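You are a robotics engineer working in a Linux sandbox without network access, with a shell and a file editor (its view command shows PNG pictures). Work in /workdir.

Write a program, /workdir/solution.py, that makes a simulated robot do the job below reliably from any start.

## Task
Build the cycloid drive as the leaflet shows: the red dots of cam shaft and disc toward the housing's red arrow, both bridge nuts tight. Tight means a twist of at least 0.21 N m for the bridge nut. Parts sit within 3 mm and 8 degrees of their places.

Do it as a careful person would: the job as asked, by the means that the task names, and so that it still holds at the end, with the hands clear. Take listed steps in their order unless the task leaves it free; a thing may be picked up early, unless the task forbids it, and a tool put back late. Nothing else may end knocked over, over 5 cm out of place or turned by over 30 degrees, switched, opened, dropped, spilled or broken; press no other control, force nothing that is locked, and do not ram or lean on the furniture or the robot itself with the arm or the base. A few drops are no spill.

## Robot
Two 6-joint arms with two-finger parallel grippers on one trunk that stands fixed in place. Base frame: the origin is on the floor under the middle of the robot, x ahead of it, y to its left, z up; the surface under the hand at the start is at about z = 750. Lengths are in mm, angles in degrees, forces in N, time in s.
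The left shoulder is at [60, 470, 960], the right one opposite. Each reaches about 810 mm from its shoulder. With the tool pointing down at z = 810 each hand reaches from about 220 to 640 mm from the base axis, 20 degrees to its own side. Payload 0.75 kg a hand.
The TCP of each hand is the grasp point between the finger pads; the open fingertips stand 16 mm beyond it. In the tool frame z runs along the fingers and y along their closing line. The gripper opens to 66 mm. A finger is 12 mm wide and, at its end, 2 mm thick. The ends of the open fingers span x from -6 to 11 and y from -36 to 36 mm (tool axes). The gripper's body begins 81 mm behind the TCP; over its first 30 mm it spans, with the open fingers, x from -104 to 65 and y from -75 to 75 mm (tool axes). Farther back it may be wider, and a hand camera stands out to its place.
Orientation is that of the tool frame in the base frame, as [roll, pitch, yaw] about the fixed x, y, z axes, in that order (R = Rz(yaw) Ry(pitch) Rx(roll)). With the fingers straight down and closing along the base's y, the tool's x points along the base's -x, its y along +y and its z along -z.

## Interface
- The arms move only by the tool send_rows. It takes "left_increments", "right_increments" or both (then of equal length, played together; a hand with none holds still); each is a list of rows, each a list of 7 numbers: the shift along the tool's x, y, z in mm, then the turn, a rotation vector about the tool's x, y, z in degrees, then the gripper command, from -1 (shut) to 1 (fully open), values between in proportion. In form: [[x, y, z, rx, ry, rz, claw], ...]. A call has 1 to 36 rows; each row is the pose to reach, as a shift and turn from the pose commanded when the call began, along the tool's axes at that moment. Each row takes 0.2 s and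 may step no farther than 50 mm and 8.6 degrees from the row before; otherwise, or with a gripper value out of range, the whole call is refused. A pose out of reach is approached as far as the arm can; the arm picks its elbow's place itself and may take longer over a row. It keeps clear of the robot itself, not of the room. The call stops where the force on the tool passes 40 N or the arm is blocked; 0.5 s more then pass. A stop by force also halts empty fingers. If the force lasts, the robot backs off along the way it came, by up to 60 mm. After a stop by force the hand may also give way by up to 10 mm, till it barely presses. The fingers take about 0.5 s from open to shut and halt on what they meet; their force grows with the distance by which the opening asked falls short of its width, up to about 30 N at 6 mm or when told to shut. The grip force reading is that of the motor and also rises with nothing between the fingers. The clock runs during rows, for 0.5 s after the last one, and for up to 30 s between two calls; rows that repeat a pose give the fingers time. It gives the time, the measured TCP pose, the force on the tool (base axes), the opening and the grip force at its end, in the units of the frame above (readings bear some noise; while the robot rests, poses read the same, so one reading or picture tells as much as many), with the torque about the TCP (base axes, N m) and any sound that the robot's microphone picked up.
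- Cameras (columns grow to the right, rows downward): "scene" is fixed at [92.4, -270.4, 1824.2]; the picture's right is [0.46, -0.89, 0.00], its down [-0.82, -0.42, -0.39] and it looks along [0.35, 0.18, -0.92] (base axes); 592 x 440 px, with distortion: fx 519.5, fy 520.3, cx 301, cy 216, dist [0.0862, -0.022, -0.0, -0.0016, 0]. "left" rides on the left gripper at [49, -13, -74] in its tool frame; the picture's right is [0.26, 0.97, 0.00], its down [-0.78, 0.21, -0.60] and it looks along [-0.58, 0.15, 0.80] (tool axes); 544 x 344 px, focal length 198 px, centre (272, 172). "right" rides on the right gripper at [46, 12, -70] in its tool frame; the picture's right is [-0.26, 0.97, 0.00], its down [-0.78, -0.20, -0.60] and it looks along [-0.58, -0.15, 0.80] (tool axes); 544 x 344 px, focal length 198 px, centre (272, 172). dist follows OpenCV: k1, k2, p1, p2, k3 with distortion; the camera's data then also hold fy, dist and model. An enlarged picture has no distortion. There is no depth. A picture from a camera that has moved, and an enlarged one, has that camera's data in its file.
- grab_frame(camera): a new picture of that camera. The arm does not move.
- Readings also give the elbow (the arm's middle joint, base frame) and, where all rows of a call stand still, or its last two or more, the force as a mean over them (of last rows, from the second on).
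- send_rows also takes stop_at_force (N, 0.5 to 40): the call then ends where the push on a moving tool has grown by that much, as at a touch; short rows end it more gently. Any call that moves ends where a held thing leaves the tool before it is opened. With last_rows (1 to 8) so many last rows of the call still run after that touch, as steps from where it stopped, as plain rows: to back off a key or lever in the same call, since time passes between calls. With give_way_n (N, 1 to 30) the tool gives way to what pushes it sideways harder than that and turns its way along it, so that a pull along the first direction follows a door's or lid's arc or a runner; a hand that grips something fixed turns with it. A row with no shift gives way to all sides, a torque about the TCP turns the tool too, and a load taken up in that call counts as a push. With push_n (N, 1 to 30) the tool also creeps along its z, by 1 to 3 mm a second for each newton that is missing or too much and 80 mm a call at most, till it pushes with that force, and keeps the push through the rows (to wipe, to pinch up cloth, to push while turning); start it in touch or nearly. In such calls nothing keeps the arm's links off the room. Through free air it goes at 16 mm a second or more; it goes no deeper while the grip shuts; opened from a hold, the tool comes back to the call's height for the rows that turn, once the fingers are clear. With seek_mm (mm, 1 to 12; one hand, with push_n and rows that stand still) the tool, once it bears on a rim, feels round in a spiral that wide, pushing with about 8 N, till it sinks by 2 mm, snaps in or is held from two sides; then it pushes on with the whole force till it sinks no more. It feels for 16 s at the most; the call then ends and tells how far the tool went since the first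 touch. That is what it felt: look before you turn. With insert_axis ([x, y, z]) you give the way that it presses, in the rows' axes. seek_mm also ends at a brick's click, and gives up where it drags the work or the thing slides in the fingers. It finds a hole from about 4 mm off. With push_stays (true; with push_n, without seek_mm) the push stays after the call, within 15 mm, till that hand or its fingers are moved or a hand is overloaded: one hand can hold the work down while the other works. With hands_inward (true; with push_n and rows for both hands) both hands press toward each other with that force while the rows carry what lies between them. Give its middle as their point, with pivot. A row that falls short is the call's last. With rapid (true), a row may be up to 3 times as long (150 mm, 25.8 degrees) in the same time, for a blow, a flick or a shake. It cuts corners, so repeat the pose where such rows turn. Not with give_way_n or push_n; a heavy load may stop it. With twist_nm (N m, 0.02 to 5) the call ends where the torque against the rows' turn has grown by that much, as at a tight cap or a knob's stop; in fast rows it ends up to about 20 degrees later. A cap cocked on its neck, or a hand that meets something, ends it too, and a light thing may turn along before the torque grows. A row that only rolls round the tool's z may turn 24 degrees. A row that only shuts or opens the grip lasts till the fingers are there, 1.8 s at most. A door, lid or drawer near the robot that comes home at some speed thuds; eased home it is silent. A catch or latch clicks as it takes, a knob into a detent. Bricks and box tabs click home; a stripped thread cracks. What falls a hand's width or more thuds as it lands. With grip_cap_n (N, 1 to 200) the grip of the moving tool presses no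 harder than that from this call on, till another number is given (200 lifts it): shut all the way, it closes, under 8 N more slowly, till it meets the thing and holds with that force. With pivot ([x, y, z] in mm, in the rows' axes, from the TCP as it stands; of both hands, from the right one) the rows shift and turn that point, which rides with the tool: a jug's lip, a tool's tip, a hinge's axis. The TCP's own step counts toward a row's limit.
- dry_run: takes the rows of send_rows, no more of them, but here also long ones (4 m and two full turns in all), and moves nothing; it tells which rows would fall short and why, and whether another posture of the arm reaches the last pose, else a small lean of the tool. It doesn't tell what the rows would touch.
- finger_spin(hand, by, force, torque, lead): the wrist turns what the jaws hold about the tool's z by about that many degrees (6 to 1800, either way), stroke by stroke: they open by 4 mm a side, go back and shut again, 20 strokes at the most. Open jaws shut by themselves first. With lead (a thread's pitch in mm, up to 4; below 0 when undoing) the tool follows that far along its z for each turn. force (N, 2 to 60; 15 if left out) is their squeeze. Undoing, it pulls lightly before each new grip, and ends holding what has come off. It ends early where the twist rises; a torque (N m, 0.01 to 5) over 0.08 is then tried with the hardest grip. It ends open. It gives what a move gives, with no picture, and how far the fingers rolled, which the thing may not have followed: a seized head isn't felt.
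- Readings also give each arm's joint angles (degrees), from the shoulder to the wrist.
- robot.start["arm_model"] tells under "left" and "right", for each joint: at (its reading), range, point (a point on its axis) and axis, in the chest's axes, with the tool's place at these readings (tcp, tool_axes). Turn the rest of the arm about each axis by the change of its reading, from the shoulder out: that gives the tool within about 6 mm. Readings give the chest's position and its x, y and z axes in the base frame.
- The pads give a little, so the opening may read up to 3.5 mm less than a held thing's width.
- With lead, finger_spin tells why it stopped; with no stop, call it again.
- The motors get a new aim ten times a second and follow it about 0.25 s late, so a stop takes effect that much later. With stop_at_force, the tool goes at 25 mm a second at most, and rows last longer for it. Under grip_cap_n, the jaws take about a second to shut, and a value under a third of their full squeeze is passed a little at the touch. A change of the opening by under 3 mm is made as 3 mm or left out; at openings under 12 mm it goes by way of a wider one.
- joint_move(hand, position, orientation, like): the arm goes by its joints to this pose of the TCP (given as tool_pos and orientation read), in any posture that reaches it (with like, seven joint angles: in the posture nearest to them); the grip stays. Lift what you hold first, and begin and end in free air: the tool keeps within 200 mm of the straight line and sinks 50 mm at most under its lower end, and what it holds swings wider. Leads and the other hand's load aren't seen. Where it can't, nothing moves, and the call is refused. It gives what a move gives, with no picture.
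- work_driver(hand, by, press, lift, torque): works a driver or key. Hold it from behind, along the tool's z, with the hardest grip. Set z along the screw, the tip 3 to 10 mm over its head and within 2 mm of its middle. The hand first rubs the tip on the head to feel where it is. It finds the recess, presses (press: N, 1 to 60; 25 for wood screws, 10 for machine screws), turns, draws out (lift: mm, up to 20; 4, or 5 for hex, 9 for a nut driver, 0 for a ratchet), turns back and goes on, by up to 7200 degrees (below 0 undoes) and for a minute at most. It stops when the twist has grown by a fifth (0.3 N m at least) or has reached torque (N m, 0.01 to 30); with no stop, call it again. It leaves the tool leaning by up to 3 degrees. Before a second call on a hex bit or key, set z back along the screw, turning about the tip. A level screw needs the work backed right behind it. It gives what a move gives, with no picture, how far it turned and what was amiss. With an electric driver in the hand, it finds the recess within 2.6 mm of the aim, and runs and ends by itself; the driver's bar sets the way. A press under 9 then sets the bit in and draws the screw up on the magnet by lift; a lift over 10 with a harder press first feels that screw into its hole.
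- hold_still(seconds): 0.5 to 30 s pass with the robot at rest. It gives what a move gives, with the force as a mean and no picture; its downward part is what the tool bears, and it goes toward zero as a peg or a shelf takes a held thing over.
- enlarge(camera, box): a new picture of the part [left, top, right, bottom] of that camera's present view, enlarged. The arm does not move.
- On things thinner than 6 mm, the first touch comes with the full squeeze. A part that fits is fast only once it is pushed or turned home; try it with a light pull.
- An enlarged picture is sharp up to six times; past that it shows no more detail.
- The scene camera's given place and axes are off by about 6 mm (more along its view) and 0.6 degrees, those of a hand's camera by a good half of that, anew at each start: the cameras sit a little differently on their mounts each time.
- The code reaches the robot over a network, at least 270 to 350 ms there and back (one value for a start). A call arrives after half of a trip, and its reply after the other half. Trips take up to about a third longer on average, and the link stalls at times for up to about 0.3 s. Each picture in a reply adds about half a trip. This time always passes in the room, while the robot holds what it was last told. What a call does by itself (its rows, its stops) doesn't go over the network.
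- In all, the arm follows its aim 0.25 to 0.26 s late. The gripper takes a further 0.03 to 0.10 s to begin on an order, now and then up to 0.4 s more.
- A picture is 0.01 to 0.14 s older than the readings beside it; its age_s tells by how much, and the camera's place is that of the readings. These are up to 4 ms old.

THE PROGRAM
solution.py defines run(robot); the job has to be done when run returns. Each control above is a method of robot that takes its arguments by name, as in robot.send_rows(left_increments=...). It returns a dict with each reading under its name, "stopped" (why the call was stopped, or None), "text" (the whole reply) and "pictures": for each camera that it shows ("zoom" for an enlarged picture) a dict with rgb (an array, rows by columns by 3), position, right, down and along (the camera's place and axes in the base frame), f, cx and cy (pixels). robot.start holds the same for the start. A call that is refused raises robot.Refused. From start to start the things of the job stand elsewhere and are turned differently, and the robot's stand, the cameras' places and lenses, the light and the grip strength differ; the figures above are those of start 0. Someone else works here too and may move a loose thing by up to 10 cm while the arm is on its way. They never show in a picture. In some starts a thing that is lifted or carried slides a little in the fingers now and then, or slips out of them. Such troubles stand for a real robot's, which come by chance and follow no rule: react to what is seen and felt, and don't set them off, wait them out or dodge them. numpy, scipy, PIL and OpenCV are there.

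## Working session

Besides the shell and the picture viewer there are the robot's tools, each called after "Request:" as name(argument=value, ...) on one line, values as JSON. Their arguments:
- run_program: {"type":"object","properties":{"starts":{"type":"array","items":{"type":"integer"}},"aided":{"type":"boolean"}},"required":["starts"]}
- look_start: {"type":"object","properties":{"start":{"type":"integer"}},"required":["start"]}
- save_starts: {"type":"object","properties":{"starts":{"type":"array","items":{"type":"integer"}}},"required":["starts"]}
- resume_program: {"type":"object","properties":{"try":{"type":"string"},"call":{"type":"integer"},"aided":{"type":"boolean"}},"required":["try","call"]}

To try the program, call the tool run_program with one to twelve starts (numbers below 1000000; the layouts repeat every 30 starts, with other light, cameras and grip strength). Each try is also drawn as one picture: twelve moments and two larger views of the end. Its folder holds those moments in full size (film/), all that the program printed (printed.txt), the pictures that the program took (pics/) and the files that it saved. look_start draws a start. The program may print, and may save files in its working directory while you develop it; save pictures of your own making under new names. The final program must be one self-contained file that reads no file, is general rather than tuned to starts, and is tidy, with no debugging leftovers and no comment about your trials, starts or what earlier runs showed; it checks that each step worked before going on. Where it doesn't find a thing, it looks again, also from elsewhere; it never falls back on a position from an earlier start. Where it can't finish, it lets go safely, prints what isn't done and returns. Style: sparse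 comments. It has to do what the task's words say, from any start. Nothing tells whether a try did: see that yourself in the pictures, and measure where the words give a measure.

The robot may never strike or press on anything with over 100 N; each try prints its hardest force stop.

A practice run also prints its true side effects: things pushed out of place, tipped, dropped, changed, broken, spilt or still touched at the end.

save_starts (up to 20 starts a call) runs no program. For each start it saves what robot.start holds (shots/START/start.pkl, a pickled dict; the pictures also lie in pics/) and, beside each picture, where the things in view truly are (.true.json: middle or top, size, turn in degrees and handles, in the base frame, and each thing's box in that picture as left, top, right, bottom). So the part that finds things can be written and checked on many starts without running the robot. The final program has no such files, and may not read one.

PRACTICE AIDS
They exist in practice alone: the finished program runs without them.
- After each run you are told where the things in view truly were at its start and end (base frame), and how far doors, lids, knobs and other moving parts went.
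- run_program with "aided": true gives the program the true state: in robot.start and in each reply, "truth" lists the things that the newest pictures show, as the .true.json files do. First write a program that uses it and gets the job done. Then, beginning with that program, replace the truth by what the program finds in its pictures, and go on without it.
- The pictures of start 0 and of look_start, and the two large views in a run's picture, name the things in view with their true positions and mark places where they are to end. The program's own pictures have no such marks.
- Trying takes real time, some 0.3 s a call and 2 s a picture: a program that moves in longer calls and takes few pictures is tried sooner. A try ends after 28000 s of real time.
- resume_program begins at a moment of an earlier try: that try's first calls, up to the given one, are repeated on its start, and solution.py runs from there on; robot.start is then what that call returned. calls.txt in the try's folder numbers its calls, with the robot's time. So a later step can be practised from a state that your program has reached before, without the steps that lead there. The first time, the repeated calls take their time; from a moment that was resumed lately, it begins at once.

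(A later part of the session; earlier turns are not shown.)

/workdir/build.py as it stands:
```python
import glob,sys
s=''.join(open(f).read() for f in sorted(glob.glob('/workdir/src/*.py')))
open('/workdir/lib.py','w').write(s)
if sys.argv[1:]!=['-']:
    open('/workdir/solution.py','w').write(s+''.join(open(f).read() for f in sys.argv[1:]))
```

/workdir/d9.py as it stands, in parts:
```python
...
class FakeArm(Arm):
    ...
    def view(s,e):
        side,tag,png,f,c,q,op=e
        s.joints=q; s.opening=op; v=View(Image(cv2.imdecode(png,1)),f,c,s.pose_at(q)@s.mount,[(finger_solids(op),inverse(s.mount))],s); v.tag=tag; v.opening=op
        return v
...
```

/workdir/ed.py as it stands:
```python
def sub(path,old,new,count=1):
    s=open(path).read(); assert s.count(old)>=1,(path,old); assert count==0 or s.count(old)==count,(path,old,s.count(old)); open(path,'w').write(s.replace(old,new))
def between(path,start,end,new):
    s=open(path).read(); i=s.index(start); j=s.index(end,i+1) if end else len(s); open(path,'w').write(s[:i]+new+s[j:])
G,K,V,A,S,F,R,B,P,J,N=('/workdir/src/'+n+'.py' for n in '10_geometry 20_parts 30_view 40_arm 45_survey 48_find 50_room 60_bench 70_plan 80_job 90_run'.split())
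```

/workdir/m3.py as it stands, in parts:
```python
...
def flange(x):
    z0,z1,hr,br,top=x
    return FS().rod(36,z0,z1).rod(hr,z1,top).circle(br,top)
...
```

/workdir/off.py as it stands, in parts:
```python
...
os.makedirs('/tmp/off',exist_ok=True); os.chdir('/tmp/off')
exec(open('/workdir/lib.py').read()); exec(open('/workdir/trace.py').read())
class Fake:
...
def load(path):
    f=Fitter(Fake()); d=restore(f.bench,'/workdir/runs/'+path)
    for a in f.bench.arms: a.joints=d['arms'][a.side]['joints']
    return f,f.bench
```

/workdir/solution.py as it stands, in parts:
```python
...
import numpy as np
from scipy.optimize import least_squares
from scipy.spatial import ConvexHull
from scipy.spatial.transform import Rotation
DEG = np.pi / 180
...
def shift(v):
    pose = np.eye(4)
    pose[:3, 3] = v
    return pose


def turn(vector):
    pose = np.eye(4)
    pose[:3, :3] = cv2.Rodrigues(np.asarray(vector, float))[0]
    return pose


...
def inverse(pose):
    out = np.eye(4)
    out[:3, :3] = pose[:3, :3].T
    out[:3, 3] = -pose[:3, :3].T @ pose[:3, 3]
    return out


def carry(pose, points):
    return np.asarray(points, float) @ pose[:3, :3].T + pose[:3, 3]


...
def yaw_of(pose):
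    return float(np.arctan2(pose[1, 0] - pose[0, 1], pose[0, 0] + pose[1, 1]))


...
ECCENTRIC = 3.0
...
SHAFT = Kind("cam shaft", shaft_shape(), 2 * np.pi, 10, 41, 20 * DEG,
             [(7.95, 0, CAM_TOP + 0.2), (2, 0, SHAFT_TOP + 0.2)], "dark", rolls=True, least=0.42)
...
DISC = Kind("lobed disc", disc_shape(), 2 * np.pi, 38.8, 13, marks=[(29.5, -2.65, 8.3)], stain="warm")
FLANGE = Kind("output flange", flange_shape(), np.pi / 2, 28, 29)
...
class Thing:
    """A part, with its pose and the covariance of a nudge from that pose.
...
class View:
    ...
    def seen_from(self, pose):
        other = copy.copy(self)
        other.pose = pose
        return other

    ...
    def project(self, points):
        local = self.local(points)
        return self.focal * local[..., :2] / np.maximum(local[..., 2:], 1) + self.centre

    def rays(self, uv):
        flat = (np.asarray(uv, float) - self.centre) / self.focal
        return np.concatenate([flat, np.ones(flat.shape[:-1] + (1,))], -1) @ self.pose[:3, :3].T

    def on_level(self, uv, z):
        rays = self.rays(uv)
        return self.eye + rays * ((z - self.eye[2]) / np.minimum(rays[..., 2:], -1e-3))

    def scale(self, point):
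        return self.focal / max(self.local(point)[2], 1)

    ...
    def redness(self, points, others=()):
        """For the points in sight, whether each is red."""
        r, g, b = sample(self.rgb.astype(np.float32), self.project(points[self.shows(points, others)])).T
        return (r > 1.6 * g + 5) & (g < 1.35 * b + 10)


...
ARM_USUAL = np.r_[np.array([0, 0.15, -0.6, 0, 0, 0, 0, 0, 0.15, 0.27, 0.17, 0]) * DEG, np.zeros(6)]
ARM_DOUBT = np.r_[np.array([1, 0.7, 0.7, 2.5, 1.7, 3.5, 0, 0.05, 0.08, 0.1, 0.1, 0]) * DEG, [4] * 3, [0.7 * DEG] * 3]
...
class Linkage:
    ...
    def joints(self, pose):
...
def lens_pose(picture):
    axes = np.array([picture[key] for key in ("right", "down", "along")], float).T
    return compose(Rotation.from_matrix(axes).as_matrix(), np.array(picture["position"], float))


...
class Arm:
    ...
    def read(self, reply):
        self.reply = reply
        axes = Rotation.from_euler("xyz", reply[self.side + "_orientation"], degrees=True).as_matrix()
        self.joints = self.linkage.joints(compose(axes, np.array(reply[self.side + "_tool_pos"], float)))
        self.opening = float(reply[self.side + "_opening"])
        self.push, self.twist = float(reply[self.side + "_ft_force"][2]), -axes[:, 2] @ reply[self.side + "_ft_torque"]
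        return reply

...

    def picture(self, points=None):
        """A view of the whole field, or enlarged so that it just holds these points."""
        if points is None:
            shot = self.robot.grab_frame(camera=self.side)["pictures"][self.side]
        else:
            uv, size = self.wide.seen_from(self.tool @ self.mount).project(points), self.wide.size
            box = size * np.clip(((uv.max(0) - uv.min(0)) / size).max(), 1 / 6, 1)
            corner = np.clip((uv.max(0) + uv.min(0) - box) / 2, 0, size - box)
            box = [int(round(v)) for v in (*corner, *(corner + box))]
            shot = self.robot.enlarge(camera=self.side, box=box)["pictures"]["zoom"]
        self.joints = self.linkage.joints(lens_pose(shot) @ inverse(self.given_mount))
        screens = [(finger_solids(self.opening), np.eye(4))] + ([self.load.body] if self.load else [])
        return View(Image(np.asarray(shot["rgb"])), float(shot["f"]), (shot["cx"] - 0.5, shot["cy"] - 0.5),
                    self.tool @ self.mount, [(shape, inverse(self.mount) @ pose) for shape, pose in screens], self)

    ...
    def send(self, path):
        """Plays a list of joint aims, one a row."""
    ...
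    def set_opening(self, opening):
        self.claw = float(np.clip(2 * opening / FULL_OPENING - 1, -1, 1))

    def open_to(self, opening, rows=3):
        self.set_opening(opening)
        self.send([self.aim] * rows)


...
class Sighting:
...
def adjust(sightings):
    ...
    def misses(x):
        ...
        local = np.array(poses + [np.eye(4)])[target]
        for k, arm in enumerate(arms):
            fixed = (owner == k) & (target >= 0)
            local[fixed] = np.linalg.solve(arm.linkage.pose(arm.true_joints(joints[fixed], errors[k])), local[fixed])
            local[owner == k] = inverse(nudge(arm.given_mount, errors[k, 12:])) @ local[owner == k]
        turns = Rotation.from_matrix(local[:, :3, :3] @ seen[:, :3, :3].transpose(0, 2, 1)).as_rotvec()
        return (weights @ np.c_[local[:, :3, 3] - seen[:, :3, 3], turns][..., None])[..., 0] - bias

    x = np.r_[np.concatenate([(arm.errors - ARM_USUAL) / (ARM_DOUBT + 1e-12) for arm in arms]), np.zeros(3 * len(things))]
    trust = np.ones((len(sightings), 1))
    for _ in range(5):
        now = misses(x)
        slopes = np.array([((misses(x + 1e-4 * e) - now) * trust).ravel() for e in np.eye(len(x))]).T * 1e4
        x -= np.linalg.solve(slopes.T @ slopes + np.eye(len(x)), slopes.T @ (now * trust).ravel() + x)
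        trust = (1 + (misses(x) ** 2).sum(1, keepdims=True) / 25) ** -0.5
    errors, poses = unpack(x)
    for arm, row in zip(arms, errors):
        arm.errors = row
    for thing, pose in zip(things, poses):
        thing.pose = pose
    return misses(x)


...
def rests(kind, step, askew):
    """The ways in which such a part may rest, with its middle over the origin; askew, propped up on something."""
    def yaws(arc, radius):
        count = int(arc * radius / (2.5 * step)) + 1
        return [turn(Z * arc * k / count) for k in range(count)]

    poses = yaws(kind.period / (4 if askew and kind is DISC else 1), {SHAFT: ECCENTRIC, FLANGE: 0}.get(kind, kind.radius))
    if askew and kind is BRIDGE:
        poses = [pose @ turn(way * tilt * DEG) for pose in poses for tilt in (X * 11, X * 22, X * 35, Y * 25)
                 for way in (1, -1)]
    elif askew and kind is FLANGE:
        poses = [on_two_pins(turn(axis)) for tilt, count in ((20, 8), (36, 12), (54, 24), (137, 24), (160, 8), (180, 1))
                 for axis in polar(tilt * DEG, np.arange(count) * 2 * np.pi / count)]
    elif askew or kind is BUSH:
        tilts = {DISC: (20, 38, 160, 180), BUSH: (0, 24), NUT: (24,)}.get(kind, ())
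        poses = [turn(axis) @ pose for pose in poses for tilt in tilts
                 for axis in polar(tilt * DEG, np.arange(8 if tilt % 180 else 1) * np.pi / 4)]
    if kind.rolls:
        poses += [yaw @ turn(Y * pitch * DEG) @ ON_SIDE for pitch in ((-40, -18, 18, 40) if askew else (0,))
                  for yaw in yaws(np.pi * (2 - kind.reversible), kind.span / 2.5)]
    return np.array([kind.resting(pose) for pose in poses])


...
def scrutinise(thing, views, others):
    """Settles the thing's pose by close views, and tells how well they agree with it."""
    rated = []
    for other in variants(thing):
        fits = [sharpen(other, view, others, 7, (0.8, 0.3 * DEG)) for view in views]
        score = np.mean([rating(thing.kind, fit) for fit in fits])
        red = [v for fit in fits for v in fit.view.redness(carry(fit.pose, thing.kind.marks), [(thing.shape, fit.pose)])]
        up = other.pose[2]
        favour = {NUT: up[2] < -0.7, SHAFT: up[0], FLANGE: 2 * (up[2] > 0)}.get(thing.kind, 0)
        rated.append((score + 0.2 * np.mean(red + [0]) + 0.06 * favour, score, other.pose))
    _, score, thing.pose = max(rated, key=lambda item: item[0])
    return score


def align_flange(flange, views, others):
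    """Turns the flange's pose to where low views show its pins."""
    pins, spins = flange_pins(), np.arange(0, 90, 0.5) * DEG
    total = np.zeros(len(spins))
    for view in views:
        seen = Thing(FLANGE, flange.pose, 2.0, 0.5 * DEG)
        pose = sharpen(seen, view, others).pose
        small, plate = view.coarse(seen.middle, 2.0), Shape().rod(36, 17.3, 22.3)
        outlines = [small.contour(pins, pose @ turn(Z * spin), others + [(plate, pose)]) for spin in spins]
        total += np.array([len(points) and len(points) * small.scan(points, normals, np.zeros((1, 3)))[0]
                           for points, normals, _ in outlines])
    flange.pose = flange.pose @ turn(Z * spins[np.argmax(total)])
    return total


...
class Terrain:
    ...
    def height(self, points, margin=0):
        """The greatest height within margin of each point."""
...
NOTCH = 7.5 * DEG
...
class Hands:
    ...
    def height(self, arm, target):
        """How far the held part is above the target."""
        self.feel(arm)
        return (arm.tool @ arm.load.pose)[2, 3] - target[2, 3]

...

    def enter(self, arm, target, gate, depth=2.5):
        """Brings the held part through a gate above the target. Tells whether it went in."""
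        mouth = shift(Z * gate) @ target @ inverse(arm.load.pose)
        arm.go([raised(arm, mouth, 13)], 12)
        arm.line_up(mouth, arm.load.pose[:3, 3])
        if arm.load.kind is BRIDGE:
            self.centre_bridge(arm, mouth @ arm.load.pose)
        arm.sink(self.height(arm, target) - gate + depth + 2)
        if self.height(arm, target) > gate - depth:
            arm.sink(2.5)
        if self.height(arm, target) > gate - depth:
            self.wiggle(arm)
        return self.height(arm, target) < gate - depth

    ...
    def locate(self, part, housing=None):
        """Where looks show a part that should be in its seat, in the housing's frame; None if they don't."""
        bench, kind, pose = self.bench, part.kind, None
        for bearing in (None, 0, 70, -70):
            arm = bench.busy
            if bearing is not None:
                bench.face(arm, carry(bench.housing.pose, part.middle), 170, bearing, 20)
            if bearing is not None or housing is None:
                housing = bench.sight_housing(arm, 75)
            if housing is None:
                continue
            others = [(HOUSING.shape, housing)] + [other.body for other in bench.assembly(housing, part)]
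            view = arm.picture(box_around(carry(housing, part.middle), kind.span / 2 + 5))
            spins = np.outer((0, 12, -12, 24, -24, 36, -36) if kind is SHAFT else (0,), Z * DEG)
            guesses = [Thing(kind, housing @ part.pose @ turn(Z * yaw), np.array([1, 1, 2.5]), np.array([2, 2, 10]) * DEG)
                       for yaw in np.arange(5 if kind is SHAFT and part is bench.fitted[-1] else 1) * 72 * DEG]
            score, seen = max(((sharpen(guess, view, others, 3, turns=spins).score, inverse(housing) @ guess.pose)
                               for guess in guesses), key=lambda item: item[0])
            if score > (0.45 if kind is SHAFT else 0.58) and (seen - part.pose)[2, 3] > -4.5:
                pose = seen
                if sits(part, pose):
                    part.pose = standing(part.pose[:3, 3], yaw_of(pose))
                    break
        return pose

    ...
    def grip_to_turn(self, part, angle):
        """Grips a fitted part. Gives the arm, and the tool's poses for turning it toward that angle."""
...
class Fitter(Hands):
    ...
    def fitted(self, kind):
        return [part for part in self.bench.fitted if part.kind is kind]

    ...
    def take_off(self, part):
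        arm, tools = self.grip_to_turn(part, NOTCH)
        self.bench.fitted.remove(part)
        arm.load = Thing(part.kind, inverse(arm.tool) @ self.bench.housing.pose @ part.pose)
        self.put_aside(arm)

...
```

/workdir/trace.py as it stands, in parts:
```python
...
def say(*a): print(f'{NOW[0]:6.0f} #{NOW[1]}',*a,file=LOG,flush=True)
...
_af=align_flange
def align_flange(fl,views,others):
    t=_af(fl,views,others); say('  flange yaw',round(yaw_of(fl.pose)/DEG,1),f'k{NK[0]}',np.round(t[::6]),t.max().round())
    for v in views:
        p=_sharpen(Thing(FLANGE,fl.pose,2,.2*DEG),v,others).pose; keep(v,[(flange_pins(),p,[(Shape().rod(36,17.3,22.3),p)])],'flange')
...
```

```bash
cd /workdir; python3 - <<'E'
exec(open('ed.py').read())
sub(G,'from scipy.optimize import least_squares\n','')
between(V,'    def on_level(self, uv, z):','    def scale(self, point):','')
sub(J,'        arm, tools = self.grip_to_turn(part, NOTCH)\n','        arm, _ = self.grip_to_turn(part, NOTCH)\n')
sub(S,'''        thing.pose = pose
    return misses(x)
''','''        thing.pose = pose
''')
sub(S,'''    x = np.r_[np.concatenate([(arm.errors - ARM_USUAL) / (ARM_DOUBT + 1e-12) for arm in arms]), np.zeros(3 * len(things))]
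''','''    x = np.concatenate([(arm.errors - ARM_USUAL) / (ARM_DOUBT + 1e-12) for arm in arms] + [np.zeros(3 * len(things))])
''')
sub(F,'''    flange.pose = flange.pose @ turn(Z * spins[np.argmax(total)])
    return total
''','''    flange.pose = flange.pose @ turn(Z * spins[np.argmax(total)])
''')
sub(F,'''    poses = yaws(kind.period / (4 if askew and kind is DISC else 1), {SHAFT: ECCENTRIC, FLANGE: 0}.get(kind, kind.radius))
''','''    radius = {SHAFT: ECCENTRIC, FLANGE: 0}.get(kind, kind.radius)
    poses = yaws(kind.period / (4 if askew and kind is DISC else 1), radius)
''')
sub(F,'''    def yaws(arc, radius):
        count = int(arc * radius / (2.5 * step)) + 1
''','''    def yaws(arc, lever):
        count = int(arc * lever / (2.5 * step)) + 1
''')
sub(F,'''        red = [v for fit in fits for v in fit.view.redness(carry(fit.pose, thing.kind.marks), [(thing.shape, fit.pose)])]
''','''        red = [is_red for fit in fits
               for is_red in fit.view.redness(carry(fit.pose, thing.kind.marks), [(thing.shape, fit.pose)])]
''')
sub(J,'''            guesses = [Thing(kind, housing @ part.pose @ turn(Z * yaw), np.array([1, 1, 2.5]), np.array([2, 2, 10]) * DEG)
                       for yaw in np.arange(5 if kind is SHAFT and part is bench.fitted[-1] else 1) * 72 * DEG]
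''','''            doubt = np.array([1, 1, 2.5]), np.array([2, 2, 10]) * DEG
            guesses = [Thing(kind, housing @ part.pose @ turn(Z * yaw), *doubt)
                       for yaw in np.arange(5 if kind is SHAFT and part is bench.fitted[-1] else 1) * 72 * DEG]
''')
sub('trace.py',"t=_af(fl,views,others); say('  flange yaw',round(yaw_of(fl.pose)/DEG,1),f'k{NK[0]}',np.round(t[::6]),t.max().round())","_af(fl,views,others); say('  flange yaw',round(yaw_of(fl.pose)/DEG,1),f'k{NK[0]}')")
E
python3 build.py; python3 lint.py | head -8; grep -n "\.rays(\|adjust(" solution.py; grep -n "def rays" -A3 solution.py
```

```text
unused method View rays
unused top run
attr never read weights 926
attr never read bias 927
attr never read seen 928
undefined set()
long [] lines 2490
comments ['# ---------------------------------------------------------------- geometry', '# ---------------------------------------------------------------- parts', '# ---------------------------------------------------------------- the hand', '# ---------------------------------------------------------------- pictures', '# ---------------------------------------------------------------- fitting shapes to pictures', '# ---------------------------------------------------------------- the arms', '# A joint stops short of its aim by its play, which grows with the load, and droops under the load.', "# An arm's errors: the joints' offsets, their bending per N m, and a nudge of the camera's mount.", '# ---------------------------------------------------------------- learning where the arms truly are', '# ---------------------------------------------------------------- finding things', 'ON_SIDE = turn(-Y * np.pi / 2)  # mark up, as the cam shaft rolls to rest', '# ----------------------------------------------------------------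 room to move', '# ---------------------------------------------------------------- what is on the table', '# ---------------------------------------------------------------- choosing grips', '# ---------------------------------------------------------------- handling parts', '# ---------------------------------------------------------------- the job']
931:def adjust(sightings):
1521:                adjust(self.sightings)
1532:                adjust(self.sightings)
1546:                adjust(self.sightings)
480:    def rays(self, uv):
481-        flat = (np.asarray(uv, float) - self.centre) / self.focal
482-        return np.concatenate([flat, np.ones(flat.shape[:-1] + (1,))], -1) @ self.pose[:3, :3].T
483-
```

```bash
cd /workdir; python3 - <<'E'
exec(open('ed.py').read())
between(V,'    def rays(self, uv):','    def scale(self, point):','')
E
python3 build.py; python3 lint.py | head -7; python3 - <<'E'
import ast
t=ast.parse(open('/workdir/solution.py').read())
calls={}
for n in ast.walk(t):
    if isinstance(n,ast.Call):
        name=n.func.id if isinstance(n.func,ast.Name) else n.func.attr if isinstance(n.func,ast.Attribute) else None
        calls.setdefault(name,[]).append(n)
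def chk(f,name,skip):
    args=[a.arg for a in f.args.args][skip:]; nd=len(f.args.defaults)
    for i,a in enumerate(args):
        if i>=len(args)-nd:
            cs=calls.get(name,[])
            used=[len(c.args)>i or any(k.arg==a for k in c.keywords) or any(isinstance(x,ast.Starred) for x in c.args) for c in cs]
            if not any(used): print('never passed',name,a)
            if all(used): print('default never used',name,a)
for n in t.body:
    if isinstance(n,ast.FunctionDef): chk(n,n.name,0)
    if isinstance(n,ast.ClassDef):
        for m in n.body:
            if isinstance(m,ast.FunctionDef): chk(m,n.name if m.name=='__init__' else m.name,1)
E
python3 -c "import solution"; grep -n "open(\|print(\|pickle\|import " solution.py
```

```text
unused top run
attr never read weights 922
attr never read bias 923
attr never read seen 924
undefined set()
long [] lines 2486
comments ['# ---------------------------------------------------------------- geometry', '# ---------------------------------------------------------------- parts', '# ---------------------------------------------------------------- the hand', '# ---------------------------------------------------------------- pictures', '# ---------------------------------------------------------------- fitting shapes to pictures', '# ---------------------------------------------------------------- the arms', '# A joint stops short of its aim by its play, which grows with the load, and droops under the load.', "# An arm's errors: the joints' offsets, their bending per N m, and a nudge of the camera's mount.", '# ---------------------------------------------------------------- learning where the arms truly are', '# ---------------------------------------------------------------- finding things', 'ON_SIDE = turn(-Y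 * np.pi / 2)  # mark up, as the cam shaft rolls to rest', '# ---------------------------------------------------------------- room to move', '# ---------------------------------------------------------------- what is on the table', '# ---------------------------------------------------------------- choosing grips', '# ---------------------------------------------------------------- handling parts', '# ---------------------------------------------------------------- the job']
default never used wrap period
default never used standing yaw
default never used contour others
default never used picture points
default never used go pace
never passed open_to rows
default never used fit_held others
never passed enter depth
6:import collections
7:import contextlib
8:import copy
9:import functools
10:import itertools
12:import cv2
13:import numpy as np
14:from scipy.spatial import ConvexHull
15:from scipy.spatial.transform import Rotation
2482:                print(f"Not done: {', '.join(name for name, _ in steps)}; {trouble}.")
2486:        print("The drive is built and both nuts are tight.")
```

```bash
cd /workdir; python3 - <<'E'
exec(open('ed.py').read())
between(A,'    def picture(self, points=None):','        self.joints = self.linkage.joints(lens_pose(shot)','''    def picture(self, points):
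        """A view, enlarged so that it just holds these points."""
        uv, size = self.wide.seen_from(self.tool @ self.mount).project(points), self.wide.size
        box = size * np.clip(((uv.max(0) - uv.min(0)) / size).max(), 1 / 6, 1)
        corner = np.clip((uv.max(0) + uv.min(0) - box) / 2, 0, size - box)
        box = [int(round(v)) for v in (*corner, *(corner + box))]
        shot = self.robot.enlarge(camera=self.side, box=box)["pictures"]["zoom"]
''')
sub(A,'''    def open_to(self, opening, rows=3):
        self.set_opening(opening)
        self.send([self.aim] * rows)''','''    def open_to(self, opening):
        self.set_opening(opening)
        self.send([self.aim] * 3)''')
sub(J,'''    def enter(self, arm, target, gate, depth=2.5):
        """Brings the held part through a gate above the target. Tells whether it went in."""
        mouth = shift(Z * gate) @ target @ inverse(arm.load.pose)
''','''    def enter(self, arm, target, gate):
        """Brings the held part through a gate above the target. Tells whether it went in."""
        mouth, inside = shift(Z * gate) @ target @ inverse(arm.load.pose), gate - 2.5
''')
sub(J,'self.height(arm, target) - gate + depth + 2','self.height(arm, target) - inside + 2')
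sub(J,'gate - depth','inside',3)
E
python3 build.py; python3 lint.py | head -6; grep -n "def enter" -A15 solution.py; grep -n "def picture" -A12 solution.py; python3 -c "import solution"; cp -r src src_bak9; cp solution.py final_a.py
```

```text
unused top run
attr never read weights 919
attr never read bias 920
attr never read seen 921
undefined set()
long [] lines 2483
2079:    def enter(self, arm, target, gate):
2080-        """Brings the held part through a gate above the target. Tells whether it went in."""
2081-        mouth, inside = shift(Z * gate) @ target @ inverse(arm.load.pose), gate - 2.5
2082-        arm.go([raised(arm, mouth, 13)], 12)
2083-        arm.line_up(mouth, arm.load.pose[:3, 3])
2084-        if arm.load.kind is BRIDGE:
2085-            self.centre_bridge(arm, mouth @ arm.load.pose)
2086-        arm.sink(self.height(arm, target) - inside + 2)
2087-        if self.height(arm, target) > inside:
2088-            arm.sink(2.5)
2089-        if self.height(arm, target) > inside:
2090-            self.wiggle(arm)
2091-        return self.height(arm, target) < inside
2092-
2093-    def press(self, arm, target):
2094-        """Pushes the held part down to the target. Tells whether it got there."""
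764:    def picture(self, points):
765-        """A view, enlarged so that it just holds these points."""
766-        uv, size = self.wide.seen_from(self.tool @ self.mount).project(points), self.wide.size
767-        box = size * np.clip(((uv.max(0) - uv.min(0)) / size).max(), 1 / 6, 1)
768-        corner = np.clip((uv.max(0) + uv.min(0) - box) / 2, 0, size - box)
769-        box = [int(round(v)) for v in (*corner, *(corner + box))]
770-        shot = self.robot.enlarge(camera=self.side, box=box)["pictures"]["zoom"]
771-        self.joints = self.linkage.joints(lens_pose(shot) @ inverse(self.given_mount))
772-        screens = [(finger_solids(self.opening), np.eye(4))] + ([self.load.body] if self.load else [])
773-        return View(Image(np.asarray(shot["rgb"])), float(shot["f"]), (shot["cx"] - 0.5, shot["cy"] - 0.5),
774-                    self.tool @ self.mount, [(shape, inverse(self.mount) @ pose) for shape, pose in screens], self)
775-
776-    def rows_for(self, path):
```

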